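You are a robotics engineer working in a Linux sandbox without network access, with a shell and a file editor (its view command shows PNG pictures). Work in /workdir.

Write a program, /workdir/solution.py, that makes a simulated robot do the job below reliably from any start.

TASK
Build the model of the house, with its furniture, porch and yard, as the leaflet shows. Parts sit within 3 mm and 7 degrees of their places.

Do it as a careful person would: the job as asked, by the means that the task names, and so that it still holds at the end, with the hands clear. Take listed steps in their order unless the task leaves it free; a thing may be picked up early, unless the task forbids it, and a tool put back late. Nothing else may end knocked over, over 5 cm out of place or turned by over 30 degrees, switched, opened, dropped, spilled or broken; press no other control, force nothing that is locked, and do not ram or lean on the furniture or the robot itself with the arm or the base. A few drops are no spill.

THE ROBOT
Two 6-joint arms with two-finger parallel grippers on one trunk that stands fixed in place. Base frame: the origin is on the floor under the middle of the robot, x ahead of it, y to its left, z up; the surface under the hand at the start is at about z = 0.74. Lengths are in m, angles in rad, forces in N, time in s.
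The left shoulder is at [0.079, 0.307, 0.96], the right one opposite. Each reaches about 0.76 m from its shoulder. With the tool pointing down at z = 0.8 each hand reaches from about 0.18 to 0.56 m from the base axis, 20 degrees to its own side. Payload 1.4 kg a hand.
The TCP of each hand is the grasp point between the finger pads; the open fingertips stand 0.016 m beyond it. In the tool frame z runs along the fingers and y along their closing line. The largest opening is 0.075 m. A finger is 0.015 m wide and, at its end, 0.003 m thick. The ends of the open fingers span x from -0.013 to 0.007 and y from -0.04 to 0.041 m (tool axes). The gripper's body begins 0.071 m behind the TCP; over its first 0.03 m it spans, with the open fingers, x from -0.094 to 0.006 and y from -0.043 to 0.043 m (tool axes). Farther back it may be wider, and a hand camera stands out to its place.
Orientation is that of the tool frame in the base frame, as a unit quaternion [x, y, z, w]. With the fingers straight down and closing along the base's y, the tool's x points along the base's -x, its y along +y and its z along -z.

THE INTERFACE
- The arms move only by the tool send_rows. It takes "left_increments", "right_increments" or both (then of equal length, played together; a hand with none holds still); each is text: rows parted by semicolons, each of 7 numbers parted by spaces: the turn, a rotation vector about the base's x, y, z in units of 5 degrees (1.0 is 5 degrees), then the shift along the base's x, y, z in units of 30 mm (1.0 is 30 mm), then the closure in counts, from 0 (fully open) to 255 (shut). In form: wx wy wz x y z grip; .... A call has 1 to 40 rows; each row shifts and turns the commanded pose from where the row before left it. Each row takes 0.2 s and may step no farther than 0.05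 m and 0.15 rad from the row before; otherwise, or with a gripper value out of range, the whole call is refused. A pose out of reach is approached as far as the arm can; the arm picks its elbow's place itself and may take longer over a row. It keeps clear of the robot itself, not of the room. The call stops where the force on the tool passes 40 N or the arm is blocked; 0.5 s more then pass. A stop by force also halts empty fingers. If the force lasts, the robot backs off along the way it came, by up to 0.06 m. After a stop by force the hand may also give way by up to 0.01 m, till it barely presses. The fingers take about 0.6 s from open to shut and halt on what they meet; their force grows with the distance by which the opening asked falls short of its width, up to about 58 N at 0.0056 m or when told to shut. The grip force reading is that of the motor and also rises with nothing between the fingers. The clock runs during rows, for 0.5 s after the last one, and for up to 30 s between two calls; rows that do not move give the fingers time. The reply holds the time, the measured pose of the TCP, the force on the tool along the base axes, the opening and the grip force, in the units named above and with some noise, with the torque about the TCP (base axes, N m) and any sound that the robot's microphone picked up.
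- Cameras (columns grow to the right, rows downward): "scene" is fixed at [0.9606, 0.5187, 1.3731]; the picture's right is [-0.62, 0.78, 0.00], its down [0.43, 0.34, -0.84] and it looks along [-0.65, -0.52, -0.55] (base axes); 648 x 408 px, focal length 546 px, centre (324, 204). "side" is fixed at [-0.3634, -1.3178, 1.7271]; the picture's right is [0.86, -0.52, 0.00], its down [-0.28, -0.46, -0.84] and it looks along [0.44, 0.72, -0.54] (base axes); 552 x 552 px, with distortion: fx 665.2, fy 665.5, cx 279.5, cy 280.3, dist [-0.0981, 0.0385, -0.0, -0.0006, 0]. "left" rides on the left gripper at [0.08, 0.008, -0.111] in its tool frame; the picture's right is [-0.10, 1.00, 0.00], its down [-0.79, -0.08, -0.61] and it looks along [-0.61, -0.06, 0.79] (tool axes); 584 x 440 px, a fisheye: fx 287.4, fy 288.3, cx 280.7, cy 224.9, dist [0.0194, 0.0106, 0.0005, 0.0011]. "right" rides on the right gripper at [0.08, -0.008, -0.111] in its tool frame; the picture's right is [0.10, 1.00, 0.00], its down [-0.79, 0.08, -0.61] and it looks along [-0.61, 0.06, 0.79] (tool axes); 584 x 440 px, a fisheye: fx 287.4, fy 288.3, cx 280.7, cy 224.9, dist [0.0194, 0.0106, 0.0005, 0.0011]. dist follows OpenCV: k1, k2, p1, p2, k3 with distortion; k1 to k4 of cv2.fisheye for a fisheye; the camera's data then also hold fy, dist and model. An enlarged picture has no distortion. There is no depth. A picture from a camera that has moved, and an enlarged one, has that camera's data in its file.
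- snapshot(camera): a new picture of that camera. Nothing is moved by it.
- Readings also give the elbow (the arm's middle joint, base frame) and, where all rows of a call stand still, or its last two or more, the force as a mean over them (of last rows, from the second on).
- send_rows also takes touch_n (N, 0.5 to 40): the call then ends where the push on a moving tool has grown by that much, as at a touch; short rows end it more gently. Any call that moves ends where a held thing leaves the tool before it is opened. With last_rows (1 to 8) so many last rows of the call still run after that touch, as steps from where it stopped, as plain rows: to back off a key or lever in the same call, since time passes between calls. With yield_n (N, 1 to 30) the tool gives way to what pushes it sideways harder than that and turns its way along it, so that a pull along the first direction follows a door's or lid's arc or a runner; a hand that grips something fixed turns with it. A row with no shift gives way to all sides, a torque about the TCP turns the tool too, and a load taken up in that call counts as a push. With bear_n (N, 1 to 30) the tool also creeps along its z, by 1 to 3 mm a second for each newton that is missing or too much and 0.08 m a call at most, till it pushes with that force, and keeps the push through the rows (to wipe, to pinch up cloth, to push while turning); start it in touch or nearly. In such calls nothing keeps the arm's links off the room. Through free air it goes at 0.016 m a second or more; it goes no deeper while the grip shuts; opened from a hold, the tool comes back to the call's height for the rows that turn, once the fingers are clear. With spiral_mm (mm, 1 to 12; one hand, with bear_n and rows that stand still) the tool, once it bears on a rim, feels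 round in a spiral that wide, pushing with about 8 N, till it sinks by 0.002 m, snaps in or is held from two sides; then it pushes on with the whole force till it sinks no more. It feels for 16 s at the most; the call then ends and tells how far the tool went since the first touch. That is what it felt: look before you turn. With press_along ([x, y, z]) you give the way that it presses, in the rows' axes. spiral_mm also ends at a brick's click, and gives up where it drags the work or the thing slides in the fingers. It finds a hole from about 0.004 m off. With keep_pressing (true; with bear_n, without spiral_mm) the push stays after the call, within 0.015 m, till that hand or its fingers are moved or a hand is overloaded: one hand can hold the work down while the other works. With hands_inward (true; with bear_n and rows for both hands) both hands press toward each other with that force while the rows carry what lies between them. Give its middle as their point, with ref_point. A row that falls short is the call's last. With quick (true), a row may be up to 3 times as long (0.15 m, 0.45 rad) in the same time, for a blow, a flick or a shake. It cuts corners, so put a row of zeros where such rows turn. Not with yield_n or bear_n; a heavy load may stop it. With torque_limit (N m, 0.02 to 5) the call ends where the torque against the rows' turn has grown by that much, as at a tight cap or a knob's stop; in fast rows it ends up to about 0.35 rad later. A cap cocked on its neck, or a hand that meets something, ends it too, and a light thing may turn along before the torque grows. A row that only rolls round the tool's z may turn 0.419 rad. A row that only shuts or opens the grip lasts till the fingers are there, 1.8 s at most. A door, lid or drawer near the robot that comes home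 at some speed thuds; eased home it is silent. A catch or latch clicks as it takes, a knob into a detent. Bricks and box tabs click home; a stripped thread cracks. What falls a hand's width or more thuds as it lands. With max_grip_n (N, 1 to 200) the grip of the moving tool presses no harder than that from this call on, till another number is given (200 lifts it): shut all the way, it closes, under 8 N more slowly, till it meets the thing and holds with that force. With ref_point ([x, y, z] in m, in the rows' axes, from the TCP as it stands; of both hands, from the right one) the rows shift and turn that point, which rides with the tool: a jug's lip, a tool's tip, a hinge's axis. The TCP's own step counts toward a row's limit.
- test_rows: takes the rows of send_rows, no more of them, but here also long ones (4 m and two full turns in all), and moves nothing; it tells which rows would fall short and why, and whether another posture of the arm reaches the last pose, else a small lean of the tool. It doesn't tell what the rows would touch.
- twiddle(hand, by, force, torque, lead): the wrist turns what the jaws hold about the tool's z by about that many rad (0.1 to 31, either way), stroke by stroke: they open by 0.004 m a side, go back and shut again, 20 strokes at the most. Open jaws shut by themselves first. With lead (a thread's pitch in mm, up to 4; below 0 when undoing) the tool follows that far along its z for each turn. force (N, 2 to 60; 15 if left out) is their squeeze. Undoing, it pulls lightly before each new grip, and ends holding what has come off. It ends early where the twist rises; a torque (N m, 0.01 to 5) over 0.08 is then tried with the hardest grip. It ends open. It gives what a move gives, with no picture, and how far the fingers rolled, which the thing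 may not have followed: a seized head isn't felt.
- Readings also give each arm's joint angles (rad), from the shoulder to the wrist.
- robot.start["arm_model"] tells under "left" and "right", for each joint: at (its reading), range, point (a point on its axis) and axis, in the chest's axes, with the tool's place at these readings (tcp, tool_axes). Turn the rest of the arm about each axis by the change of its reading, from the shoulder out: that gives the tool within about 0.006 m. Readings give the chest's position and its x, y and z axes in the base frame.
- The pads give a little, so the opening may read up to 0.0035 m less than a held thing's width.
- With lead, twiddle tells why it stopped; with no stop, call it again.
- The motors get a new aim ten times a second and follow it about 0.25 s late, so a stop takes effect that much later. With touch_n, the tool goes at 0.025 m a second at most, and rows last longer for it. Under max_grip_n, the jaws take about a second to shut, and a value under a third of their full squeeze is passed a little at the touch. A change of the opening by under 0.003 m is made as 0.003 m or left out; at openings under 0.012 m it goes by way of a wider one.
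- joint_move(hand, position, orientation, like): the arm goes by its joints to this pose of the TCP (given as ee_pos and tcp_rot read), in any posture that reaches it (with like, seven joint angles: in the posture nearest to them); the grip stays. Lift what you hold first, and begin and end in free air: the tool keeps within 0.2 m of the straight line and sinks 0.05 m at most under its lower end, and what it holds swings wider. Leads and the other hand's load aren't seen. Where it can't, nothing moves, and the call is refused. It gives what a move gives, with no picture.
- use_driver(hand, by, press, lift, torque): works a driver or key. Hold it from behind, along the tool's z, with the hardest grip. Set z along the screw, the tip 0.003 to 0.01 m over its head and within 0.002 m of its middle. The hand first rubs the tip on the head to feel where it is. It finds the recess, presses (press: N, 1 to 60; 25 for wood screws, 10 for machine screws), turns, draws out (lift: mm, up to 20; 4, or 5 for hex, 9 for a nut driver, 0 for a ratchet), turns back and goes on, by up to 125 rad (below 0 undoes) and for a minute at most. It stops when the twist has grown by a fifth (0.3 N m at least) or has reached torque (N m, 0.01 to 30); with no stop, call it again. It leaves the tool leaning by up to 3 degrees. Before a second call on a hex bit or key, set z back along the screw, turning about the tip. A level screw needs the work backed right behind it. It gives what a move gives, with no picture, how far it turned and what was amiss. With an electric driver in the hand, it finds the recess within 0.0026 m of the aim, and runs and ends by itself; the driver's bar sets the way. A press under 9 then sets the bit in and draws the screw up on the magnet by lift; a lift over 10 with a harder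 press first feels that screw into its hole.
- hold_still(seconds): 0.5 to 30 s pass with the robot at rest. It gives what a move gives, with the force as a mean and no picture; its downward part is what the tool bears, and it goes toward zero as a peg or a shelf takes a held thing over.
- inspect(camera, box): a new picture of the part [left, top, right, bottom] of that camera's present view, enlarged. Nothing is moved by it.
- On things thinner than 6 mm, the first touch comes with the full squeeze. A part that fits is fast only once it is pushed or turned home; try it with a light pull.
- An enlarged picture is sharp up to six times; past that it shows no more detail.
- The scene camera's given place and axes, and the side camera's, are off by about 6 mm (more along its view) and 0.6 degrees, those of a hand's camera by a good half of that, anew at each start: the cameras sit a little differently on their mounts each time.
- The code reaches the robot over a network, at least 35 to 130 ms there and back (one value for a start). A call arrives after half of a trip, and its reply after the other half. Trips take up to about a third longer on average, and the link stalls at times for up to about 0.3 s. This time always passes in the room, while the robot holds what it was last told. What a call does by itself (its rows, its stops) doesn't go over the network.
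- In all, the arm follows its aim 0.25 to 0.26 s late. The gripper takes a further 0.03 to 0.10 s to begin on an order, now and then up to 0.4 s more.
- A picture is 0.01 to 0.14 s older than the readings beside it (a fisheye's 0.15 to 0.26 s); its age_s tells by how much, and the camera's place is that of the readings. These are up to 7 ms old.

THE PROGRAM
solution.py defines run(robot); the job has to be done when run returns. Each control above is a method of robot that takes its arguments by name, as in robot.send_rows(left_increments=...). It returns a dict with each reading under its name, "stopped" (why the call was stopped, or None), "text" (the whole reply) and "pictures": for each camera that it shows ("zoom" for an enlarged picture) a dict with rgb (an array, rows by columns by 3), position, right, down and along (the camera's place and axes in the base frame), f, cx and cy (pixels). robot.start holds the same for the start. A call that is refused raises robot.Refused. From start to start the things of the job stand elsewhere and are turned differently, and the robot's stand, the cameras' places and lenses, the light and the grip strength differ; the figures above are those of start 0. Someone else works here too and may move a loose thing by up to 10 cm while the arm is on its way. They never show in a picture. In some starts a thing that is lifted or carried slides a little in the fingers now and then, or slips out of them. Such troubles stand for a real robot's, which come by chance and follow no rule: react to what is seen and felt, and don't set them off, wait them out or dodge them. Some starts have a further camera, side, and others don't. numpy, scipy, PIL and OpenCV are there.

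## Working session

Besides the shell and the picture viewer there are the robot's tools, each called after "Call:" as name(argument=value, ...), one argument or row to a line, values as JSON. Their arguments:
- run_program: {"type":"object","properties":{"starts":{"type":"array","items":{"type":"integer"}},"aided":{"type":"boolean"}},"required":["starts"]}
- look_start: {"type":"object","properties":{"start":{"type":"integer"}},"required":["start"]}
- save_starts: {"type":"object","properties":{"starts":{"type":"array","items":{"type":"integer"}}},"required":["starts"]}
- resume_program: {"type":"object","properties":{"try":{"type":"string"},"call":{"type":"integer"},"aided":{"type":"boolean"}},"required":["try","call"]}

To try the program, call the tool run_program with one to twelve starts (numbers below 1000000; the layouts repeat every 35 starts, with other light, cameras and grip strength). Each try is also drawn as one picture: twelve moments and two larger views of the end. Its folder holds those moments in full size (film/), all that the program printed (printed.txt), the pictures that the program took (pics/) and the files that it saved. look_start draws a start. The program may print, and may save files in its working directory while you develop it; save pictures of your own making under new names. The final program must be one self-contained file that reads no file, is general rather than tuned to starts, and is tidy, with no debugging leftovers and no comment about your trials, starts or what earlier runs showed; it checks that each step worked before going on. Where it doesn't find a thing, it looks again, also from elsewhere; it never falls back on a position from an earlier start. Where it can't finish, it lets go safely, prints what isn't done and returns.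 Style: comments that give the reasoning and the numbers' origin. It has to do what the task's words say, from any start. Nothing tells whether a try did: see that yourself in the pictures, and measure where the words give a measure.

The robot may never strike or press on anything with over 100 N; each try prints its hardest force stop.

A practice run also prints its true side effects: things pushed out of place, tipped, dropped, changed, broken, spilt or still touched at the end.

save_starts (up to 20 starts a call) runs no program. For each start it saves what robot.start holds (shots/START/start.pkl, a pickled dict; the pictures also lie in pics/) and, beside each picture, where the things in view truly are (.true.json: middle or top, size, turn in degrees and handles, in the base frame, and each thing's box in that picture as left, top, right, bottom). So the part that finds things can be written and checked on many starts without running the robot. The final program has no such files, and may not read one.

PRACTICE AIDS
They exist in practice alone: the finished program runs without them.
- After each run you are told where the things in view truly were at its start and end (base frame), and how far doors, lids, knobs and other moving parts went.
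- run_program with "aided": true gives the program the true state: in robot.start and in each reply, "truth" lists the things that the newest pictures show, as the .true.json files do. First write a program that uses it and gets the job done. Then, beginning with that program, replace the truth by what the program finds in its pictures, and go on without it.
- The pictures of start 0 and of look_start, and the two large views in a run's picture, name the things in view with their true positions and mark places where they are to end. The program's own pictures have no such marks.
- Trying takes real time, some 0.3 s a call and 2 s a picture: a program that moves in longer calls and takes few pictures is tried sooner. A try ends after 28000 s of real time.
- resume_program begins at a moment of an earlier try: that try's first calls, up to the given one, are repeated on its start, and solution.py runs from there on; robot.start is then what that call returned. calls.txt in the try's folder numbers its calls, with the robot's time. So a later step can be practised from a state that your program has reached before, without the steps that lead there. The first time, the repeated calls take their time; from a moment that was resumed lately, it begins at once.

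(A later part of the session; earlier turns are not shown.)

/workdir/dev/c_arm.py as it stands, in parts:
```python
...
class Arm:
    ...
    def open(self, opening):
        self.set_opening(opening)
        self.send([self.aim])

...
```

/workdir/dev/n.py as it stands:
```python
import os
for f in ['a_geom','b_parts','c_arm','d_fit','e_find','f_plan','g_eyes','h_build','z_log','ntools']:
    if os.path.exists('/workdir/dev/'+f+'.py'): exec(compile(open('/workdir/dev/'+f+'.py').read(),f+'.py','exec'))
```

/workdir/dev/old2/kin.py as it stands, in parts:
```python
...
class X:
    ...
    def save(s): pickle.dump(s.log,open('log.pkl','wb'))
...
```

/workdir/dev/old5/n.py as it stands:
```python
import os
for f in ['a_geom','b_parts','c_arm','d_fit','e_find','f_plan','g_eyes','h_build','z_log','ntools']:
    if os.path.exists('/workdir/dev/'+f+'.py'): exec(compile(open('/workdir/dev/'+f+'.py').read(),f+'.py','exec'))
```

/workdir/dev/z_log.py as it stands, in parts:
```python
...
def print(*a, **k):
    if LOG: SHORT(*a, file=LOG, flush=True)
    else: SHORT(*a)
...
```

```bash
cd /workdir; cat > dev/ends.py <<'E'
import sys, glob
from PIL import Image, ImageDraw
ds = sorted(glob.glob('/workdir/runs/%s_start*' % sys.argv[1]))
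W, H = 420, 330
sheet = Image.new('RGB', (W*4, H*((len(ds)+3)//4)))
for i, d in enumerate(ds):
    im = Image.open(sorted(glob.glob(d+'/film/*.png'))[-1]).convert('RGB')
    w, h = im.size
    im = im.crop((int(w*.2), int(h*.2), int(w*.85), int(h*1.0))).resize((W, H), Image.LANCZOS)
    ImageDraw.Draw(im).text((4, 4), d.split('_')[-1], fill='yellow')
    sheet.paste(im, (W*(i%4), H*(i//4)))
sheet.save('/workdir/v/ends.png')
E
python3 dev/ends.py 029; cd dev; ./lg 029_start29 590 640 | cut -c1-220 | head -60
```

```text
  m118 c590 p[219] ok 0.3s lawn_base 0.73/329 | cam[-0.1 0 -0.2 0 -0.7 -0.6]
   travel left 3 10.2s [-0.2 -0.2 0 5.3 5.3 4.1]
  m119 c594 p[220] ok 0.3s lawn_base 0.70/363 | cam[0 -0.1 0 0.2 0.6 0.1]
  near column 0.35 (386.8 -72.3 771.2 yaw -175.5 lean 0.1) [0.1 0 -0.5 0.4 0.2 0 ] 1.2s
   refit column 0.71 [0.1 0 -0.5 0.4 0.2 0 ] misfit 0.4 0.2
   refit column 0.72 [0 -0.1 -0.1 0 0 0 ] misfit 0.4 0.2
  there seated
STEP c594 t1279 mem 905
 TAKE c594 left bed (441.9 313.0 757.3 yaw -140.5 lean 0.7) width 48.3 lean 11 [0 0 9]
   travel left 3 8.1s [0.1 -0.5 0.2 3.3 5.8 4.4]
  m120 c598 p[221] ok 1.2s bed 0.67/168 | cam[0.1 -0.1 0 0.5 0.2 -0.8] bed[0.5 0.2 0.1 -0.2 0.3 0.6]
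   fix c599 8 [-0.2 0 0 0.3 0.1 0.6] lead [-1 -28 42 -22 1 1] F [2 0 0]
   glide c600 39 [-0.2 0 -0.3 -1.4 -0.6 1.8] lead [-1 -10 34 -21 5 6] F [0 0 0]
   fix c601 4 [0 -0.3 0.2 2.8 0.2 1.2] lead [2 -15 41 -23 5 1] F [4 1 -1]
   fix c602 3 [0 0.3 0.1 -2 -0.2 -1.1] lead [0 -24 37 -20 4 -6] F [2 0 -1]
   fix c603 2 [0 0.2 0 -1.1 -0.4 -0.6] lead [-1 -22 29 -14 4 -5] F [0 0 -1]
   fix c604 1 [0 0.1 0 -0.4 -0.3 -0.2] lead [-2 -21 28 -13 3 -5] F [0 0 0]
   shut 48.3 33.4 [0 -0.1 -0.1 1 0.2 1.4]
   glide c606 19 [0 0 0 1.4 0.1 -2.7] lead [-3 -34 41 -15 3 -4] F [0 0 -1]
STEP c606 t1297 mem 905
 PUT c606 left bed seat (301.7 -17.3 844.6 yaw 94.4 lean 0.1) lean 10
TROUBLE c606 step 14 the left arm has no free way
STEP c606 t1305 mem 905
 PUT c606 left bed seat (301.7 -17.3 844.6 yaw 94.4 lean 0.1) lean 10
TROUBLE c606 step 14 the left arm has no free way
STEP c606 t1313 mem 905
 PUT c606 left bed seat (301.7 -17.3 844.6 yaw 94.4 lean 0.1) lean 10
TROUBLE c606 step 14 the left arm has no free way
STEP c606 t1316 mem 905
 PUT c606 left bed SPOT (219.3 309.1 757.5 yaw -148.0 lean 0.1) lean 10
   travel left 2 20.7s [0.1 -0.4 0 0.8 1.7 0.6]
   travel right 2 9.1s [0.3 -0.2 0.1 4 0.7 -0.6]
   fixed 0.69 [-0.1 0.2 0 4.1 1.8 -4.5]
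   fixed 0.69 [0 0 0 0.1 0.1 -0.2]
  m121 c613 p[222, 223, 224] ok 1.6s bed 0.71/507 | cam[0 -0.1 0.1 0.3 0.1 0.5] cam[0.1 -0.2 0 0.5 0.5 0.4] cam[0.1 -0.1 0 -1.6 -3.5 2.7] bed[0.3 -1.1 0.1 -0.3 0.2 -0.4]
     rel [0.4 1.5 -0.1 -2.5 -1.4 23.7]
   fix c614 3 [0.2 -0.4 -0.1 1.3 0.7 -0.7] lead [-8 -12 13 2 -3 -5] F [-4 -1 1]
   glide c615 17 [0.1 0 -0.1 0.2 0.2 0.1] lead [-8 -11 20 -6 -4 -5] F [0 0 0]
   fixed 0.69 [-0.2 0.1 0.1 0.3 5.3 -3.9]
   fixed 0.69 [0 0 0 0 0 -0]
  m122 c618 p[225, 226, 227] ok 0.8s bed 0.71/507 | cam[0 -0.2 0 0.6 0.1 0.2] cam[0 0 0 -0.1 -0.1 0.4] cam[0.2 -0.2 -0.1 -1.7 -5.1 4.6] bed[0.4 -0.2 0.1 -0.1 0.2 0.1]
     rel [0 0.4 0 -1.3 0.4 4.4]
   fix c619 4 [-0.3 0.1 -0.2 -0.4 -0.9 0.1] lead [-10 -12 20 -8 0 -7] F [-1 1 2]
   glide c621 45 [-0.1 0 0 0.1 0 -1.2] lead [-6 -25 14 7 5 -6] F [-2 0 0]
  m123 c623 p[228, 229] ok 0.7s bed 0.75/497 | cam[-0.1 0 0 -0.4 -0.2 0 ] cam[0 0 0 0 0.1 0.2] bed[-0.1 0.2 -0.1 0.1 0.1 0.4]
     rel [0 -0.2 -0.2 1.1 0.4 0.4]
  result [0 -0.2 -0.2 1.1 0.4 0.4] misfit 1.2 0.3
STEP c623 t1372 mem 905
 confirm upper_flo (304.9 -59.2 833.5 yaw 94.4 lean 0.1)
   travel right 1 2.6s [-0.3 -0.1 0 -1 -1.4 -0.9]
  m124 c625 p[230] ok 0.5s lawn_base 0.63/102 | cam[0 -0.1 0 0 -0.2 0.5]
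   travel left 3 11.8s [0.5 -0.3 -0.1 4.4 4.7 -2.7]
  m125 c629 p[231] ok 0.2s lawn_base 0.69/81 | cam[0.1 0 0 -0.1 0.1 0.2]
   travel right 2 9.4s [0.3 -0.3 0 5.1 0.2 1.1]
  m126 c632 p[232] ok 0.3s lawn_base 0.67/269 | cam[0.1 0 -0.1 0 0 0 ]
  near upper floor 0.55 (305.3 -59.6 833.4 yaw 94.5 lean 0.1) [0 -0.1 0.1 0.3 -0.3 -0.1] 0.8s
   refit upper_flo 0.76 [0 -0.2 0.1 0.2 -0.3 0.1] misfit 0.7 0.3
   refit upper_flo 0.77 [0 0 0 -0.1 0 0.2] misfit 0.7 0.3
  there seated
STEP c632 t1404 mem 905
```

View /workdir/v/ends.png

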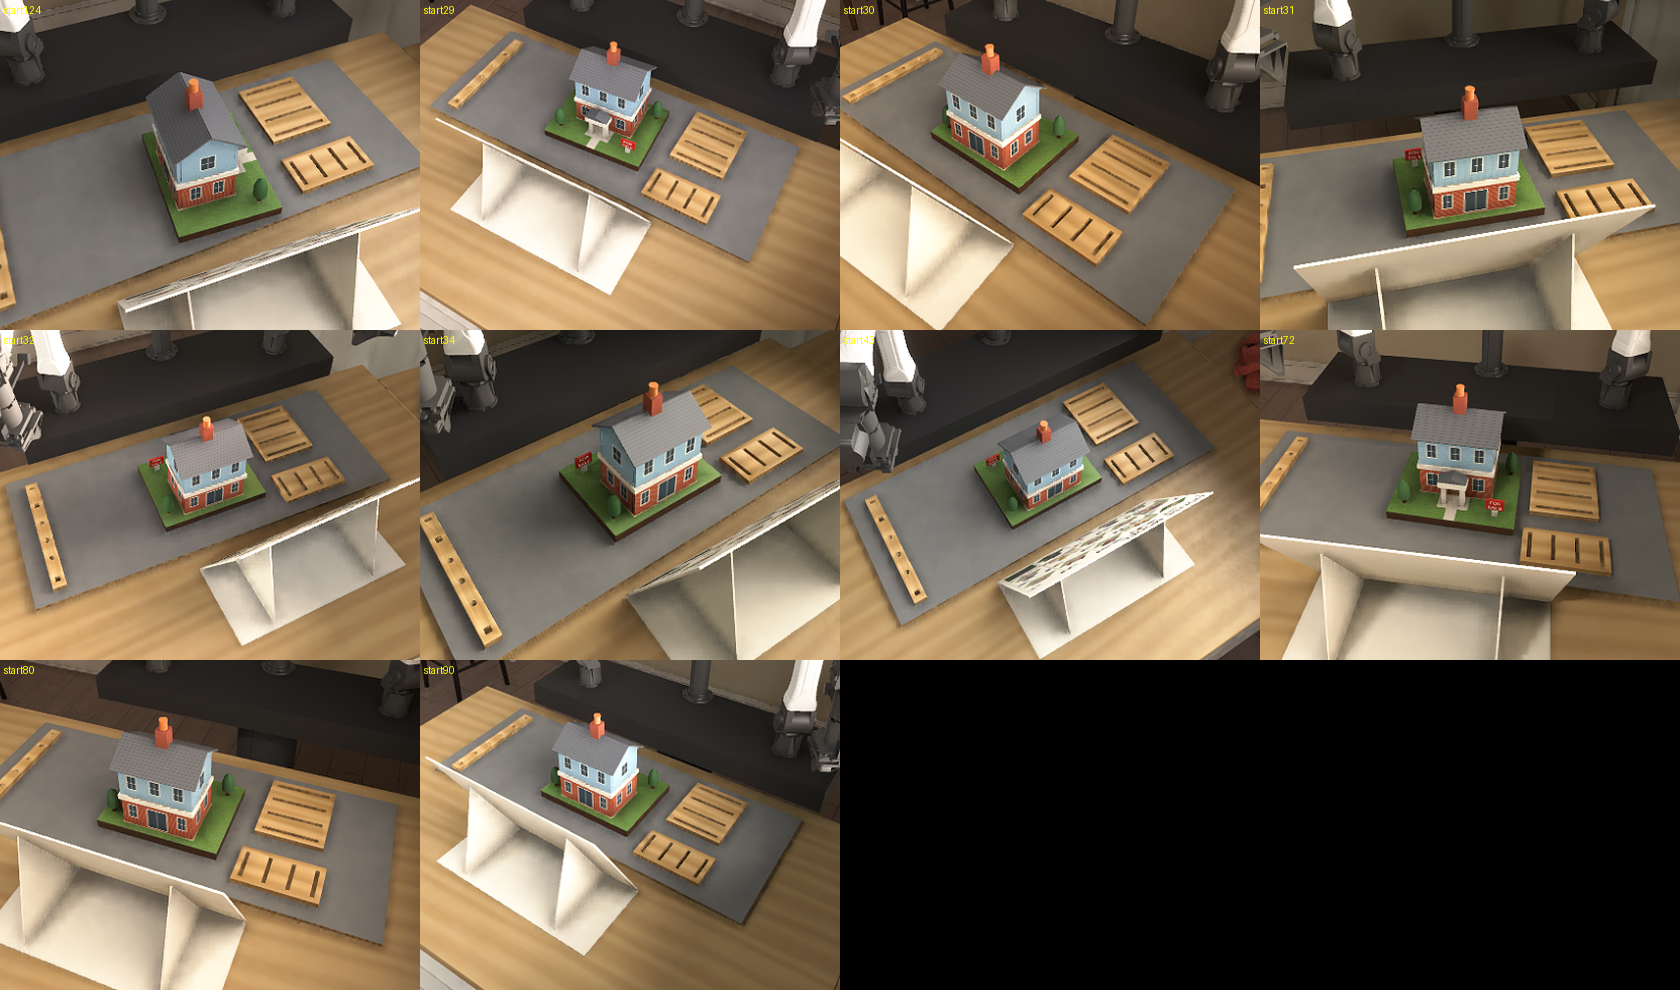

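```bash
cd /workdir/dev; cat a_geom.py b_parts.py
```

```text
import contextlib
import functools
import itertools

import cv2
import numpy as np
from scipy.optimize import linear_sum_assignment
from scipy.sparse.csgraph import dijkstra
from scipy.spatial import ConvexHull
from scipy.spatial.transform import Rotation

MM = 1e-3
DEG = np.pi / 180
X, Y, Z = np.eye(3)
RANDOM = np.random.default_rng(0)


class Trouble(Exception):
    """A step didn't work out; the builder takes stock and tries again."""


class NoWay(Trouble):
    """A move couldn't be planned; nothing has moved."""


class Stopped(Trouble):
    """An arm didn't get to the end of its move."""

    def __init__(self, arm, reason):
        super().__init__(f'the {arm.name} arm stopped: {reason}')
        self.arm = arm


# ----------------------------------------------------------------------------------------------
# Poses are 4 x 4 matrices, or stacks of them. A change of pose is six numbers: a turn, a shift.
# ----------------------------------------------------------------------------------------------

def turn(vector):
    vector = np.array(vector, float)
    if vector.ndim == 1:
        return cv2.Rodrigues(vector)[0]
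    return Rotation.from_rotvec(vector.reshape(-1, 3)).as_matrix().reshape(*vector.shape, 3)


def about(axis, radians):
    """The rotation about x, y or z (0, 1, 2)."""
    i, j = (axis + 1) % 3, (axis + 2) % 3
    R = np.zeros(np.shape(radians) + (3, 3))
    R[..., axis, axis] = 1
    R[..., i, i] = R[..., j, j] = np.cos(radians)
    R[..., j, i] = np.sin(radians)
    R[..., i, j] = -R[..., j, i]
    return R


def pose(R=np.eye(3), p=(0, 0, 0)):
    T = np.zeros(np.broadcast_shapes(np.shape(R)[:-2], np.shape(p)[:-1]) + (4, 4))
    T[..., :3, :3], T[..., :3, 3], T[..., 3, 3] = R, p, 1
    return T


def at(x=0, y=0, z=0, yaw=0):
    """An upright pose from millimetres and degrees."""
    return pose(about(2, np.multiply(yaw, DEG)), np.stack(np.broadcast_arrays(x, y, z), -1) * MM)


def inv(T):
    R = T[..., :3, :3].swapaxes(-1, -2)
    return pose(R, -(R @ T[..., :3, 3:])[..., 0])


def apply(T, points):
    points = np.asarray(points)
    if points.ndim == 1:
        return T[..., :3, :3] @ points + T[..., :3, 3]
    return points @ T[..., :3, :3].swapaxes(-1, -2) + T[..., None, :3, 3]


def shifted(T, shift):
    return pose(T[..., :3, :3], T[..., :3, 3] + shift)


def nudged(T, change):
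    """T turned about its own origin and shifted, both in the outer axes."""
    return pose(turn(change[..., :3]) @ T[..., :3, :3], T[..., :3, 3] + change[..., 3:])


def difference(T, origin):
    """The change that nudges origin to T."""
    R = T[..., :3, :3] @ origin[..., :3, :3].swapaxes(-1, -2)
    turns = Rotation.from_matrix(R.reshape(-1, 3, 3)).as_rotvec().reshape(R.shape[:-1])
    return np.concatenate([turns, T[..., :3, 3] - origin[..., :3, 3]], -1)


def length(v):
    return np.sqrt(np.einsum('...i,...i', v, v))


def unit(v):
    return v / np.maximum(length(v), 1e-12)[..., None]


def angle(a, b):
    return np.arccos(np.clip((a * b).sum(-1), -1, 1))


def six(turn_deg, shift_mm):
    """Sizes for a change of pose, each given once for all axes or three times."""
    return np.r_[np.broadcast_to(turn_deg, 3) * DEG, np.broadcast_to(shift_mm, 3) * MM]


def spread(turn_deg, shift_mm, lever=np.zeros(3)):
    """The covariance of a pose from its standard deviations about a pivot; lever leads from there to its origin."""
    A = np.eye(6)
    A[3:, :3] = np.cross(np.eye(3), lever).T
    return A @ np.diag(six(turn_deg, shift_mm) ** 2) @ A.T


def scattered(T, covariance, count):
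    """T itself, and poses drawn at random about it."""
    return nudged(T, RANDOM.multivariate_normal(np.zeros(6), covariance, count) * (np.arange(count) > 0)[:, None])


# ----------------------------------------------------------------------------------------------
# Shapes: unions of convex solids plus painted lines. They are written in mm and kept in metres.
# ----------------------------------------------------------------------------------------------

class Solid:
    """The convex hull of some points, in one colour."""

    def __init__(self, points, colour=None):
        points = np.array(points, float) * MM
        hull = ConvexHull(points)
        same = np.abs(hull.equations[:, None] - hull.equations).max(2) < 1e-6
        first, face_of = np.unique(same.argmax(1), return_inverse=True)
        self.colour = colour
        self.planes = hull.equations[first]
        self.corners = points[hull.vertices]
        self.triangles = points[hull.simplices]
        self.edges = [(*points[list({*hull.simplices[i]} & {*hull.simplices[j]})], *self.planes[face_of[[i, j]], :3])
                      for i, neighbours in enumerate(hull.neighbors) for j in neighbours
                      if j > i and face_of[i] != face_of[j]]


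def rectangle(x, y, z, centre=(0, 0)):
    return [(centre[0] + a * x / 2, centre[1] + b * y / 2, z) for a, b in ((-1, -1), (1, -1), (1, 1), (-1, 1))]


def circle(diameter, z, centre=(0, 0), n=16):
    angles = np.arange(n) * 2 * np.pi / n
    return [(centre[0] + diameter / 2 * np.cos(a), centre[1] + diameter / 2 * np.sin(a), z) for a in angles]


def box(x, y, z, colour=None):
    """A box from its two ends along each axis; a single number is a width about zero."""
    spans = [(-s / 2, s / 2) if np.isscalar(s) else s for s in (x, y, z)]
    return Solid(list(itertools.product(*spans)), colour)


def lathe(rings, colour=None, centre=(0, 0), n=16):
    """A round solid from its (diameter, height) pairs."""
    return Solid([p for diameter, z in rings for p in circle(diameter, z, centre, n)], colour)


def outline(points, normal=Z, closed=True):
    """Painted lines or the rim of a hole, on a face with this normal."""
    points = np.array(points, float) * MM
    ends = zip(points, np.roll(points, -1, 0)) if closed else itertools.pairwise(points)
    return [(a, b, normal, normal) for a, b in ends]


class Shape:
    """patches are (low corner, high corner, colour): boxes within which the surface is painted over."""

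    def __init__(self, solids, lines=(), patches=()):
        self.solids, self.patches = solids, patches
        self.corners = np.vstack([s.corners for s in solids])
        self.low, self.high = self.corners.min(0), self.corners.max(0)
        self.middle = (self.low + self.high) / 2
        self.radius = length(self.corners - self.middle).max()
        self.planes = np.vstack([s.planes for s in solids])
        self.first = np.cumsum([0] + [len(s.planes) for s in solids[:-1]])
        edges = [e for s in solids for e in s.edges]
        self.edges = np.array(edges + list(lines))
        self.painted = np.arange(len(self.edges)) >= len(edges)

    def distance(self, points):
        """Signed distance of points; beyond corners it is on the small, safe side."""
        heights = self.planes[:, :3] @ points.T + self.planes[:, 3:]
        return np.min([part.max(0) for part in np.split(heights, self.first[1:])], 0)

    def cast(self, origin, rays):
        """Where origin + t * ray first meets the shape: t, or inf for a miss."""
        slope = rays @ self.planes[:, :3].T
        slope[np.abs(slope) < 1e-12] = 1e-12
        t = -(self.planes[:, :3] @ origin + self.planes[:, 3]) / slope
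        enter = np.maximum.reduceat(np.where(slope < 0, t, -np.inf), self.first, axis=1)
        leave = np.minimum.reduceat(np.where(slope > 0, t, np.inf), self.first, axis=1)
        return np.where((enter > leave) | (enter < 0), np.inf, enter).min(1)

    def colours(self, points):
        """The name of the colour at each of these points of the surface."""
        heights = np.maximum.reduceat(points @ self.planes[:, :3].T + self.planes[:, 3], self.first, axis=1)
        names = np.array([s.colour for s in self.solids], object)[np.abs(heights).argmin(1)]
        for low, high, colour in self.patches:
            names[np.all((points / MM > low) & (points / MM < high), 1)] = colour
        return names

    @functools.cache
    def edge_samples(self, spacing):
        """Points along the edges: place, direction, and the normals of the two faces that meet there."""
        a, b = self.edges[:, 0], self.edges[:, 1]
        count = np.round(length(b - a) / spacing).astype(int).clip(length(b - a) > 0.3 * spacing, None)
        which = np.repeat(np.arange(len(a)), count)
        along = np.concatenate([(np.arange(n) + 0.5) / max(n, 1) for n in count])
        points = a[which] + along[:, None] * (b - a)[which]
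        n1, n2, painted = self.edges[which, 2], self.edges[which, 3], self.painted[which]
        keep, normals = np.ones(len(points), bool), []
        for n, m in ((n1, n2), (n2, n1)):
            beyond, off = 0.2 * MM * unit(m - n * (m * n).sum(1, keepdims=True)), 0.05 * MM * n
            # Where two solids join flush there is no edge to be seen: the face runs on beyond it.
            keep &= (self.distance(points + beyond - off) > 0) | (self.distance(points + beyond + off) < 0)
            # A face that is covered by another solid leaves the edge a mere line on the other face.
            normals.append(np.where(self.distance(points - beyond + off)[:, None] < 0, m, n))
        keep |= painted | (self.colours(points + 0.1 * MM * n1) != self.colours(points - 0.1 * MM * (n1 + n2)))
        return tuple(v[keep] for v in (points, unit(b - a)[which], *normals))

    def seen_edges(self, eye, spacing):
        """The edge points that show from eye, were nothing in the way: place and direction; a foreshortened edge has fewer."""
        points, along, n1, n2 = self.edge_samples(2.0 ** np.round(np.log2(spacing)))
        sight = unit(eye - points)
        c1, c2 = (n1 * sight).sum(1), (n2 * sight).sum(1)
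        shortening = length(np.cross(along, sight))
        # The facets of a round body show only as its outline. Lines on a face that is seen edge-on can't be told apart.
        facets = (1 * DEG < angle(n1, n2)) & (angle(n1, n2) < 37 * DEG)
        ok = np.where(facets, c1 * c2 < 0, np.maximum(c1, c2) > 0.15) & (shortening > 0.25)
        ok &= np.diff(np.floor(np.cumsum(shortening)), prepend=0) > 0
        ok[ok] = self.cast(eye, -sight[ok]) > length(eye - points[ok]) - 0.3 * MM
        return points[ok], along[ok] / shortening[ok, None]

    def core(self):
        """Points inside it, leaving out a peg below its origin, for holes aren't modelled."""
        points = RANDOM.uniform(self.low, self.high, (600, 3))
        return points[(self.distance(points) < 0) & (points[:, 2] > min(0, self.high[2] - 5 * MM))]

    @functools.cache
    def skin(self, spacing):
        """The corners, and points all over the surface."""
        points = []
        for a, b, c in np.vstack([s.triangles for s in self.solids]):
            n = int(np.ceil(2 * max(length(e) for e in (b - a, c - a, c - b)) / spacing))
            i, j = np.nonzero(np.add.outer(np.arange(n + 1), np.arange(n + 1)) <= n)
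            points.append(a + np.outer(i / n, b - a) + np.outer(j / n, c - a))
        points = np.vstack([self.corners] + points)
        points = points[self.distance(points) > -0.1 * MM]
        # Of each cell the point is kept that stands out most.
        points = points[np.argsort(-length(points - self.middle))]
        return points[np.unique(np.floor((points - self.middle) / spacing), axis=0, return_index=True)[1]]


class Body:
    """Something with a pose: a part, a fixture, a hand or a camera. It rides on its parent, if any."""
    lost = False  # whether it isn't known where it is

    def __init__(self, shape, local, parent=None):
        self.shape, self.local, self.parent = shape, local, parent

    @property
    def T(self):
        return self.parent.T @ self.local if self.parent else self.local

    @property
    def middle(self):
        return apply(self.T, self.shape.middle)

    @property
    def corners(self):
        return apply(self.T, self.shape.corners)

    def lineage(self):
        return [self] + (self.parent.lineage() if self.parent else [])

    def attach(self, parent, T=None):
        """Ride on another parent from now on, standing at T or where it is."""
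        T = self.T if T is None else T
        self.parent, self.local = parent, inv(parent.T) @ T if parent else T

    def cast(self, origin, rays):
        """As Shape.cast for unit rays in the outer frame; those that pass wide are sorted out first."""
        T, t = self.T, np.full(len(rays), np.inf)
        offset = apply(T, self.shape.middle) - origin
        near = offset @ offset - np.maximum(rays @ offset, 0) ** 2 < self.shape.radius ** 2
        if near.any():
            t[near] = self.shape.cast((origin - T[:3, 3]) @ T[:3, :3], rays[near] @ T[:3, :3])
        return t


def cast(bodies, origin, rays):
    """How far these unit rays get before they meet one of the bodies."""
    return np.min([np.full(len(rays), np.inf)] + [body.cast(origin, rays) for body in bodies], 0)


def gaps(points, radii, bodies, far=0.02):
    """How far balls about these points stay from the bodies, told up to far."""
    flat = np.ascontiguousarray(points.reshape(-1, 3).T)
    radii = np.broadcast_to(radii, points.shape[:-1]).ravel()
    result = np.full(len(radii), far)
    if len(radii):
        low, high = flat - (radii + far), flat + (radii + far)
        lowest, highest = low.min(1), high.max(1)
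        for body in bodies:
            T, corners = body.T, body.corners
            first, last = corners.min(0), corners.max(0)
            if np.all((lowest < last) & (highest > first)):
                near = np.flatnonzero(np.all((low < last[:, None]) & (high > first[:, None]), 0))
                for chunk in np.array_split(near, len(near) // 4000 + 1):
                    distance = body.shape.distance((flat[:, chunk].T - T[:3, 3]) @ T[:3, :3])
                    result[chunk] = np.minimum(result[chunk], distance - radii[chunk])
    return result.reshape(points.shape[:-1])


# ----------------------------------------------------------------------------------------------
# The kit. All sizes were measured in enlarged pictures. A part's origin lies in the plane on
# which it comes to sit; its peg is below that. The front of the house is toward -y.
# ----------------------------------------------------------------------------------------------

PEG = 7.5         # mm; every peg, tab and plinth is about this long
MAT = 9           # mm; the mat's thickness
LAWN = 22         # mm; the base's thickness
TABLE_TOP = 0.74  # from the task's text; the arms are calibrated to the kit, so it needn't be exact


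def peg(x, y, colour='tan', top=0, depth=PEG):
    """Pegs and holes both have 1 mm chamfers, so a peg finds its hole from 2 mm off."""
    return Solid(rectangle(x, y, top) + rectangle(x, y, 1 - depth) + rectangle(x - 2, y - 2, -depth), colour)


def storey_lines(z, y):
    """A storey's beige floor and the rims of its four wall slots."""
    return [line for s in (-1, 1) for size, centre in (((116.6, 8.5), (0, y + 52 * s)), ((8.5, 63), (72 * s, y)))
            for line in outline(rectangle(*size, z, centre))]


def base_shape():
    lines = storey_lines(0, 28)
    for x, y, centre in ((154.4, 114.4, (0, 28)), (46.6, 20.6, (-28, 40)), (24.6, 46.6, (32, 28)),
                         (12.5, 12.5, (-19, -52)), (12.5, 12.5, (19, -52)), (14.3, 7.3, (88, -70))):
        lines += outline(rectangle(x, y, 0, centre))
    for centre in ((-101, -66), (108, 62)):
        lines += outline(circle(10, 0, centre, 8))
    for s in (-1, 1):
        lines += outline([(32.1 * s, -29, 0), (32.1 * s, -68.2, 0), (11 * s, -68.2, 0), (11 * s, -100, 0)], Z, False)
    return Shape([box(260, 200, (-LAWN, 0), 'green')], lines,
                 [((-131, -101, -23), (131, 101, -1), None), ((-77, -29, -1), (77, 85, 1), 'beige'),
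                  ((-32, -100, -1), (32, -29, 1), None)])


def wall_shape(long, colour, windows, door):
    """windows are the panes' (middle, width, sill), each in a frame of 2 mm; door is the width of a doorway."""
    openings = [(x - w / 2 - rim, x + w / 2 + rim, sill - rim, 49.7 + rim) for x, w, sill in windows for rim in (0, 1.9)]
    openings += [(-door / 2, door / 2, 2, 48)] * (door > 0)
    lines = [line for a, b, low, high in openings for s in (-1, 1)
             for line in outline([(a, 3 * s, low), (b, 3 * s, low), (b, 3 * s, high), (a, 3 * s, high)], Y * s)]
    patches = [((a - 1, -4, low - 1), (b + 1, 4, high + 1), None) for a, b, low, high in openings]
    return Shape([box(150 if long else 96, 6, (0, 62), colour), peg(114 if long else 60, 6)], lines, patches)


def roof_shape():
    slabs = [Solid([(x, s * y, z) for x in (-86.2, 86.2) for y, z in ((0, 41.1), (1.6, 43.6), (64.3, 0.3), (65.9, 2.8))], 'slate')
             for s in (-1, 1)]
    return Shape(slabs + [Solid(rectangle(154.4, 128.6, 0) + [(-77.2, 0, 41), (77.2, 0, 41)], 'blue'),
                          box(23.8, 23.8, (25, 72.2), 'chimney'),
                          Solid(rectangle(136, 96, 0) + rectangle(131, 91, -PEG), 'tan')],
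                 outline(circle(11.8, 72.2, n=8)))


def tray_shape():
    """The mat with the two wall racks and the strip for the small parts, which are fixed on it."""
    holders = [box((x - a / 2, x + a / 2), (y - b / 2, y + b / 2), (0, 12), 'tan')
               for x, y, a, b in ((-62.5, 250, 165, 140), (110, 252.5, 84, 165), (10, -390, 300, 31))]
    return Shape([box((-175, 185), 900, (-MAT, 0), 'grey')] + holders)


class Kind:
    """A sort of part.

    turns: how many ways round it fits its seat. depth: how far (mm) it sinks into it.
    holds: (point to pinch, closing axis, width, cost); a hold nearer the middle costs less.
    """
    PINCH = 9 * MM  # the fingers pinch this far beyond the TCP

    def __init__(self, name, shape, turns, holds, depth=PEG, stands=True):
        self.name, self.shape, self.holds, self.depth, self.stands = name, shape, holds, depth * MM, stands
        self.turns = at(yaw=np.arange(turns) * 360 / turns)
        self.drop = (3.5 if stands else 1.5) * MM  # from how far above its seat it falls into it safely

    def grasps(self):
        """The tool's poses in the part's frame that keep the hand clear of it; their widths and costs."""
        poses, widths, costs = [], [], []
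        for point, axis, width, cost in self.holds:
            for closing in (axis, -axis):
                along = -Z if abs(axis[2]) < 0.5 else Y
                R = np.c_[np.cross(closing, along), closing, along] @ about(1, np.arange(0, 360, 10) * DEG)
                tools = pose(R, np.multiply(point, MM) - self.PINCH * R[:, :, 2])
                body = [Body(self.shape, np.eye(4))]
                wide = gaps(apply(tools, hand_points(width * MM + 12 * MM)), HAND_RADII, body).min(1)
                shut = gaps(apply(tools, hand_points(width * MM + 2 * MM)), 0, body).min(1)
                tools = tools[(wide > 0) & (shut > 0)]
                poses, widths, costs = poses + list(tools), widths + [width * MM] * len(tools), costs + [cost] * len(tools)
        return np.array(poses), np.array(widths), np.array(costs)

    def rests(self):
        """The ways it can stand or lie on a level top, the upright one first."""
        hull = ConvexHull(self.shape.corners)
        centre = np.average([s.corners.mean(0) for s in self.shape.solids], 0,
                            [ConvexHull(s.corners).volume for s in self.shape.solids])
        normals = [-Z]
        for plane in hull.equations:
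            foot = centre - plane[:3] * (plane[:3] @ centre + plane[3] + 0.02 * MM)
            balanced = (hull.equations[:, :3] @ foot + hull.equations[:, 3]).max() < 0
            if balanced and all(angle(self.turns[:, :3, :3] @ plane[:3], n).min() > 12 * DEG for n in normals):
                normals.append(plane[:3])
        rotations = [Rotation.align_vectors([-Z], [n])[0].as_matrix() for n in normals]
        return [pose(R, -(R @ self.shape.middle) * (1, 1, 0) - Z * (self.shape.corners @ R[2]).min()) for R in rotations]


def wall_kind(name, long, colour, windows, door=0):
    end = 75 if long else 48
    holds = [((x, 0, 46), Y, 6, x / 50) for x in np.arange(0, end - 15, 14 if long else 13)] + [((0, 0, 54), Y, 6, 1)]
    # For a wall that lies flat: across its height, at an end where there is no tab.
    holds += [((end - 9, y, 31), Z, 62, 3) for y in (-2.5, 2.5)]
    return Kind(name, wall_shape(long, colour, windows, door), 2, holds, stands=False)


SOFA = Kind('sofa', Shape([peg(44, 18, 'sofa'), box(49.6, 24, (0, 10.7), 'sofa'), box(49.6, (5, 12), (10.7, 21.5), 'sofa'),
                           box((-24.8, -19.8), (-12, 5), (10.7, 15.6), 'sofa'), box((19.8, 24.8), (-12, 5), (10.7, 15.6), 'sofa')]),
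            1, [((0, 0, 9), Y, 24, 0.3), ((0, 1, 9.5), X, 49.6, 0), ((0, 7, 12), X, 49.6, 1), ((0, -5, 6), X, 49.6, 1)])
TABLE = Kind('table', Shape([peg(22, 44), box(24, 46, (0, 2), 'rug'), box(25.6, 49.4, (13, 21.7), 'brown'),
                             box(18, (-18, -14), (2, 13), 'brown'), box(18, (14, 18), (2, 13), 'brown')]),
             2, [((0, 0, 18), X, 25.6, 0), ((0, 0, 18), Y, 49.4, 0.3), ((6, 0, 17), Y, 49.4, 1)])
BED = Kind('bed', Shape([peg(24, 42), box(27.6, (-23.8, 21), (0, 11.6), 'yellow'), box(27.6, (21, 24.5), (0, 21.3), 'brown'),
                         box(18, (10, 19), (11.6, 15), 'white')]),
           1, [((0, 0, 9), X, 27.6, 0), ((0, 0.3, 9), Y, 48.3, 0.3), ((-7, 0.3, 7), Y, 48.3, 1), ((7, 0.3, 7), Y, 48.3, 1)])
DOOR_WALL = wall_kind('doorway wall', True, 'brick', ((-48, 22, 20), (48, 22, 20)), 20)
LONG_BRICK = wall_kind('long brick wall', True, 'brick', ((-52, 16, 20), (0, 40, 3.7), (52, 16, 20)))
SHORT_BRICK = wall_kind('short brick wall', False, 'brick', ((-22, 18, 20), (22, 18, 20)))
LONG_BLUE = wall_kind('long blue wall', True, 'blue', ((-48, 18, 20), (0, 18, 20), (48, 18, 20)))
SHORT_BLUE = wall_kind('short blue wall', False, 'blue', ((0, 24, 20),))
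COLUMN = Kind('column', Shape([Solid(rectangle(8, 8, 56) + rectangle(10, 10, 55) + rectangle(10, 10, -7) + rectangle(8, 8, -8), 'white')]),
              4, [((0, 0, 36), X, 10, 0), ((0, 0, 46), X, 10, 0.3), ((0, 0, 4), X, 10, 2)], 8, False)
PORCH = Kind('porch roof', Shape([box(58, 30, (0, 13), 'white'), Solid(rectangle(58, 30, 13) + [(0, -15, 25), (0, 15, 25)], 'grey')],
                                 [line for x in (-19, 19) for line in outline(rectangle(13, 13, 0, (x, 0)), -Z)]),
             2, [((0, 0, 11), Y, 30, 0), ((0, 0, 9.5), X, 58, 0.7), ((0, 7, 7), X, 58, 1.5)], 7)
SIGN = Kind('sign', Shape([peg(12, 5, 'white', 16, 8), box(36, 5.4, (16, 40), 'red')]),
            2, [((0, 0, 28), Y, 5.4, 0), ((0, 0, 30), X, 36, 1), ((0, 1.5, 28), X, 36, 2), ((0, 0, 0), X, 12, 2)], 8, False)
TREE = Kind('tree', Shape([lathe(((6, -8), (8, -7), (8, 12)), 'trunk', n=12),
                           lathe(((14, 12), (26, 16), (25, 36), (18, 50), (4, 58)), 'leaf')]),
            16, [((0, 0, 28), X, 25.5, 0), ((0, 0, 1), X, 8, 2)], 8, False)
POT = Kind('chimney pot', Shape([lathe(((8, -PEG), (10, -6.5), (10, 0)), 'orange', n=12), lathe(((15, 0), (14, 16)), 'orange'),
                                 lathe(((16, 16), (16, 19.2)), 'orange')]),
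           16, [((0, 0, 11), X, 15.5, 0)], stands=False)
FLOOR = Kind('upper floor', Shape([box(158, 118, (0, 11), 'white'), box(21.8, 31.8, (11, 60.8), 'white'),
                                   Solid(rectangle(136, 96, 0) + rectangle(131, 91, -PEG), 'tan')],
                                  storey_lines(11, 0) + outline(rectangle(136, 96, 11)) + outline(rectangle(26.5, 44.4, 11, (42, 0))),
                                  [((-68, -48, 10), (68, 48, 12), 'beige'), ((28, -23, 10), (56, 23, 12), None)]),
             1, [((0, 0, 42), X, 21.8, 0), ((0, 0, 42), Y, 31.6, 0)])
ROOF = Kind('roof', roof_shape(), 2, [((0, 0, 59), X, 24, 0), ((0, 0, 59), Y, 24, 0)])
BASE = Kind('lawn base', base_shape(), 1, [])
TRAY = Kind('mat', tray_shape(), 1, [])

# The leaflet's steps: the part, what it is put on, and where on that. A long wall's -y points out of the house.
STEPS = ((SOFA, BASE, at(-28, 40)), (TABLE, BASE, at(32, 28)),
         (DOOR_WALL, BASE, at(0, -24)), (LONG_BRICK, BASE, at(0, 80, 0, 180)),
         (SHORT_BRICK, BASE, at(72, 28, 0, 90)), (SHORT_BRICK, BASE, at(-72, 28, 0, -90)),
         (COLUMN, BASE, at(-19, -52)), (COLUMN, BASE, at(19, -52)), (PORCH, BASE, at(0, -52, 49.6)),
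         (SIGN, BASE, at(88, -70)), (TREE, BASE, at(-101, -66)), (TREE, BASE, at(108, 62)),
         (FLOOR, BASE, at(0, 28, 62)), (BED, FLOOR, at(42, 0, 11)),
         (LONG_BLUE, FLOOR, at(0, -52, 11)), (LONG_BLUE, FLOOR, at(0, 52, 11, 180)),
         (SHORT_BLUE, FLOOR, at(72, 0, 11, 90)), (SHORT_BLUE, FLOOR, at(-72, 0, 11, -90)),
         (ROOF, FLOOR, at(0, 0, 73)), (POT, ROOF, at(0, 0, 72.2)))

# A short wall goes down between the long ones before its tab comes to the slot. It has only 1 mm
# of room at each end there, so the long ones are set toward the outer sides of their slots.
GATES = dict.fromkeys((SHORT_BRICK, SHORT_BLUE), (62 * MM, PEG * MM))
BIAS = dict.fromkeys((DOOR_WALL, LONG_BRICK, LONG_BLUE), at(y=-0.6))

# The holders on the mat: the kinds that fit each, and where they stand in it.
SLOTS = ([((DOOR_WALL, LONG_BRICK, LONG_BLUE), at(x, 250, 12, 90)) for x in (-130, -85, -40, 5)]
         + [((SHORT_BRICK, SHORT_BLUE), at(110, y, 12)) for y in (185, 230, 275, 320)]
         + [((kind,), at(x, -390, 12, 90)) for kind, x in
            ((SIGN, -125.5), (COLUMN, -70), (TREE, -15), (POT, 35), (TREE, 85), (COLUMN, 140))])

# Before its walls are told apart, the mat is fitted with a plain wall in each rack's slot.
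LOADED_TRAY = Shape(TRAY.shape.solids + [Solid(apply(T, kinds[0].shape.solids[0].corners) / MM) for kinds, T in SLOTS[:8]])

# The leaflet is an A3 sheet with five panels in each of three rows; it leans back beyond the mat's far edge.
SHEET = Shape([box((0, 1), 420, (0, 297), 'white')],
              [line for y in np.linspace(-200, 200, 6) for line in outline([(0, y, 8), (0, y, 269)], -X, False)]
              + [line for z in np.linspace(8, 269, 4) for line in outline([(0, -200, z), (0, 200, z)], -X, False)])
SHEET_LEAN = pose(about(1, 30 * DEG))


def leaflet_shape(spare):
    """The sheet and its stand, with this much room to spare at each end."""
    return Shape([Solid([(x, y, z) for y in (-210 - spare, 210 + spare) for x, z in ((-12, 0), (145, 272), (250, 272), (250, 0))])])
```

```bash
cd /workdir/dev; for r in 029_start29 029_start31 029_start124 029_start90; do echo $r; grep -nE "TAKE.*(sign|porch)|PUT.*(sign|porch)" ../runs/$r/log.txt | cut -c1-150; done; grep -E "m[0-9]+ c[0-9]+ p.*sign" ../runs/029_start31/log.txt | cut -c1-100; cat c3.py | head -40
```

```text
029_start29
508: TAKE c398 left porch_roo (526.2 377.5 741.0 yaw 101.2 lean 0.1) width 58.0 lean 10 [ 0.  0. 10.]
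517: PUT c408 left porch_roo seat (385.4 -53.9 820.7 yaw 94.4 lean 0.2) lean 10
551: TAKE c437 right sign (205.4 -447.4 761.5 yaw 90.7 lean 0.1) width 36.0 lean 10 [ 0.  0. 30.]
561: PUT c446 right sign seat (396.6 35.0 771.1 yaw 94.4 lean 0.2) lean 10
029_start31
529: TAKE c416 left porch_roo (331.6 373.2 746.4 yaw 139.3 lean 12.1) width 58.0 lean 8 [ 0.  0. 10.]
538: PUT c425 left porch_roo seat (335.0 -88.3 820.9 yaw -90.5 lean 0.1) lean 10
569: TAKE c452 right sign (242.5 -477.1 761.5 yaw 89.4 lean 0.1) width 5.4 lean 20 [-0.  0. 28.]
577: PUT c461 right sign seat (316.4 -176.3 771.3 yaw -90.6 lean 0.1) lean 20
029_start124
156: TAKE c98 left porch_roo (496.2 351.1 748.5 yaw 26.3 lean 0.2) width 58.0 lean 27 [ 0. -1. 12.]
167: PUT c107 left porch_roo SPOT (362.0 309.7 748.7 yaw -8.3 lean 0.1) lean 27
539: TAKE c461 left porch_roo (361.0 308.8 749.0 yaw -8.1 lean 0.2) width 58.0 lean 0 [ 0.  0. 10.]
576: TAKE c494 left porch_roo (362.0 309.8 749.7 yaw 171.9 lean 0.2) width 58.0 lean 0 [ 0.  0. 10.]
584: PUT c501 left porch_roo seat (376.4 27.6 820.7 yaw 174.9 lean 0.2) lean 0
613: TAKE c525 right sign (206.1 -434.6 762.1 yaw 89.6 lean 0.1) width 36.0 lean 0 [ 0.  0. 30.]
622: PUT c532 right sign seat (290.1 53.3 771.2 yaw 174.9 lean 0.2) lean 0
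029_start90
534: TAKE c430 left porch_roo (338.5 451.5 740.2 yaw 51.6 lean 0.2) width 30.0 lean 0 [ 0.  0. 11.]
543: PUT c438 left porch_roo seat (288.0 -35.3 820.8 yaw -90.2 lean 0.1) lean 0
568: TAKE c460 right sign (198.1 -424.4 761.2 yaw 89.7 lean 0.1) width 36.0 lean 10 [ 0.  0. 30.]
579: PUT c470 right sign seat (269.3 -121.9 771.0 yaw -90.5 lean 0.1) lean 10
  m95 c457 p[181] ok 0.6s sign 0.69/42 | cam[ 0.2  0.  -0.  -0.5 -0.5 -0.2] sign[-0.4  0.1  0.  -0.6
  m96 c468 p[182, 183, 184] ok 1.2s lawn_base 0.66/468 sign 0.76/219 | cam[-0.   0.2 -0.1 -0.1 -0.1 
  m97 c473 p[185, 186, 187] ok 1.7s lawn_base 0.66/371 sign 0.77/323 | cam[ 0.   0.2 -0.  -0.7 -0.  
  m98 c478 p[188, 189, 190] ok 1.8s lawn_base 0.66/367 sign 0.76/286 | cam[ 0.  -0.  -0.1  0.1 -0.4 
  m99 c483 p[191, 192] ok 2.2s lawn_base 0.63/276 sign 0.79/305 | cam[-0.   0.  -0.   0.1 -0.   0.1]
exec(open('n.py').read())
# zoomed overlay round the subject: c3.py RUN m...
F=glob.glob('/workdir/runs/%s*'%sys.argv[1])[0]; ims=[]; R=int(os.environ.get('R',80)); S=float(os.environ.get('S',2.5))
for n in sys.argv[2:]:
    sc,a=load(F,'m%03d'%int(n)); sc.measure(*a); p=a[1]
    for v in a[0]:
        px=v.project(p.T[:3,3][None])[0]; crop=(px[0]-R,px[1]-R,px[0]+R,px[1]+R)
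        ims.append(label(draw(v,sc.things[1:],sc.things,scale=S,sp=4,crop=crop,gain=1.3,col=(0,255,255)),n))
        if os.environ.get('RAW'): ims.append(draw(v,[],scale=S,crop=crop,gain=1.3))
show(ims,int(os.environ.get('C',4)))
```

```bash
cd /workdir/dev; RAW=1 R=70 C=4 python3 c3.py 029_start31 96 97; grep -E "m[0-9]+ c[0-9]+ p.*porch" ../runs/029_start31/log.txt | cut -c1-100
```

```text
   fixed 0.74 [-0.   -0.    0.   -0.04  0.02  0.02]
  m1 c0 p[-1, -1, -1] ok 1.0s lawn_base 0.66/468 sign 0.76/220 | cam[-0.01  0.15 -0.07 -0.09 -0.14  0.3 ] cam[ 0.12  0.01  0.04 -0.13  0.17  0.  ] cam[-0.18 -0.    0.15  1.38  4.17  1.13] sign[-0.7   0.25 -0.17 -0.15  0.17 -0.44]
   fixed 0.73 [-0.   -0.   -0.   -0.05 -0.    0.03]
  m2 c0 p[-1, -1, -1] ok 1.0s lawn_base 0.66/371 sign 0.77/324 | cam[ 0.03  0.21 -0.01 -0.65 -0.04  0.06] cam[-0.04 -0.02  0.04 -0.44  0.    0.22] cam[-0.13 -0.01 -0.05  0.64  0.62  0.87] sign[-0.58 -0.02 -0.08  0.04  0.06 -0.16]
  m90 c421 p[169] ok 1.5s porch_roo 0.67/131 | cam[ 0.1 -0.   0.   0.1  0.2  0.2] porch_roo[ 0.  -0.
  m91 c432 p[170, 171, 172] ok 2.2s lawn_base 0.74/707 porch_roo 0.67/275 | cam[ 0.   0.1 -0.  -0.2 
  m92 c437 p[173, 174, 175] ok 2.6s lawn_base 0.74/638 porch_roo 0.66/246 | cam[ 0.   0.   0.   0.1 
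  m93 c446 p[176, 177, 178] ok 1.6s lawn_base 0.75/600 porch_roo 0.64/246 | cam[ 0.  -0.1 -0.1  0.  
  m94 c452 p[179, 180] ok 1.3s lawn_base 0.75/569 porch_roo 0.75/270 | cam[ 0.1  0.   0.   0.2  0.3 
```

View /workdir/v/a.png

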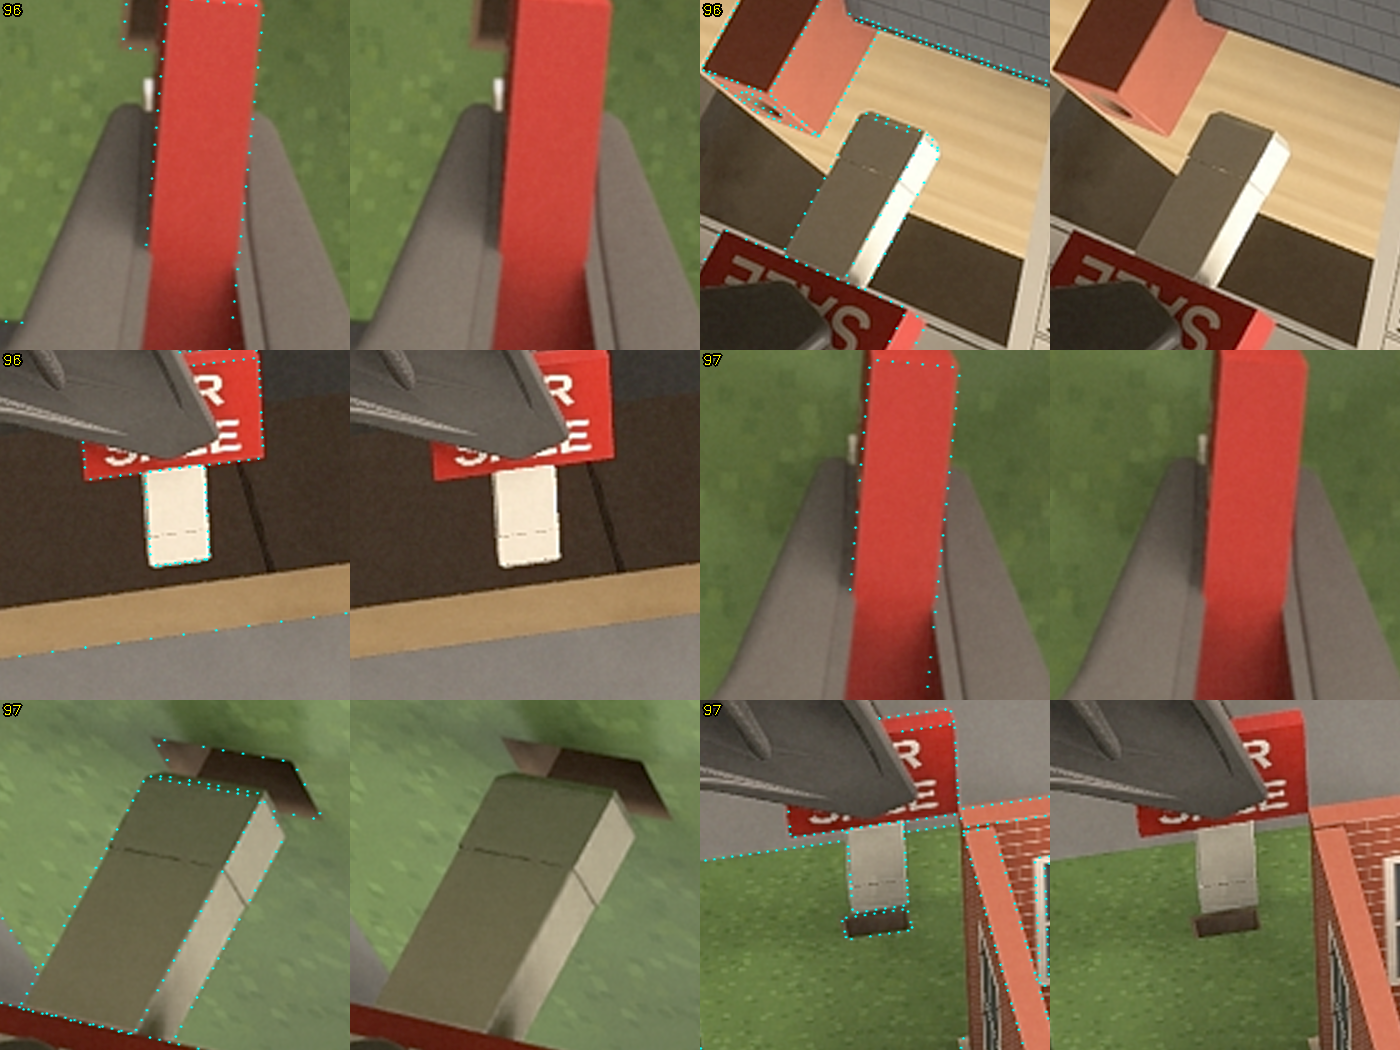

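```bash
cd /workdir; python3 - <<'E'
from PIL import Image
import glob
ims=[]
for r,ns in (('029_start31',(171,172,174,175,179,180)),):
    fs=sorted(glob.glob('runs/%s/pics/*.png'%r))
print(len(fs), fs[:3])
E
cd dev; RAW=1 R=140 S=1.25 C=4 python3 c3.py 029_start31 92 94 >/dev/null
```

```text
381 ['runs/029_start31/pics/000_left.png', 'runs/029_start31/pics/000_right.png', 'runs/029_start31/pics/000_scene.png']
```

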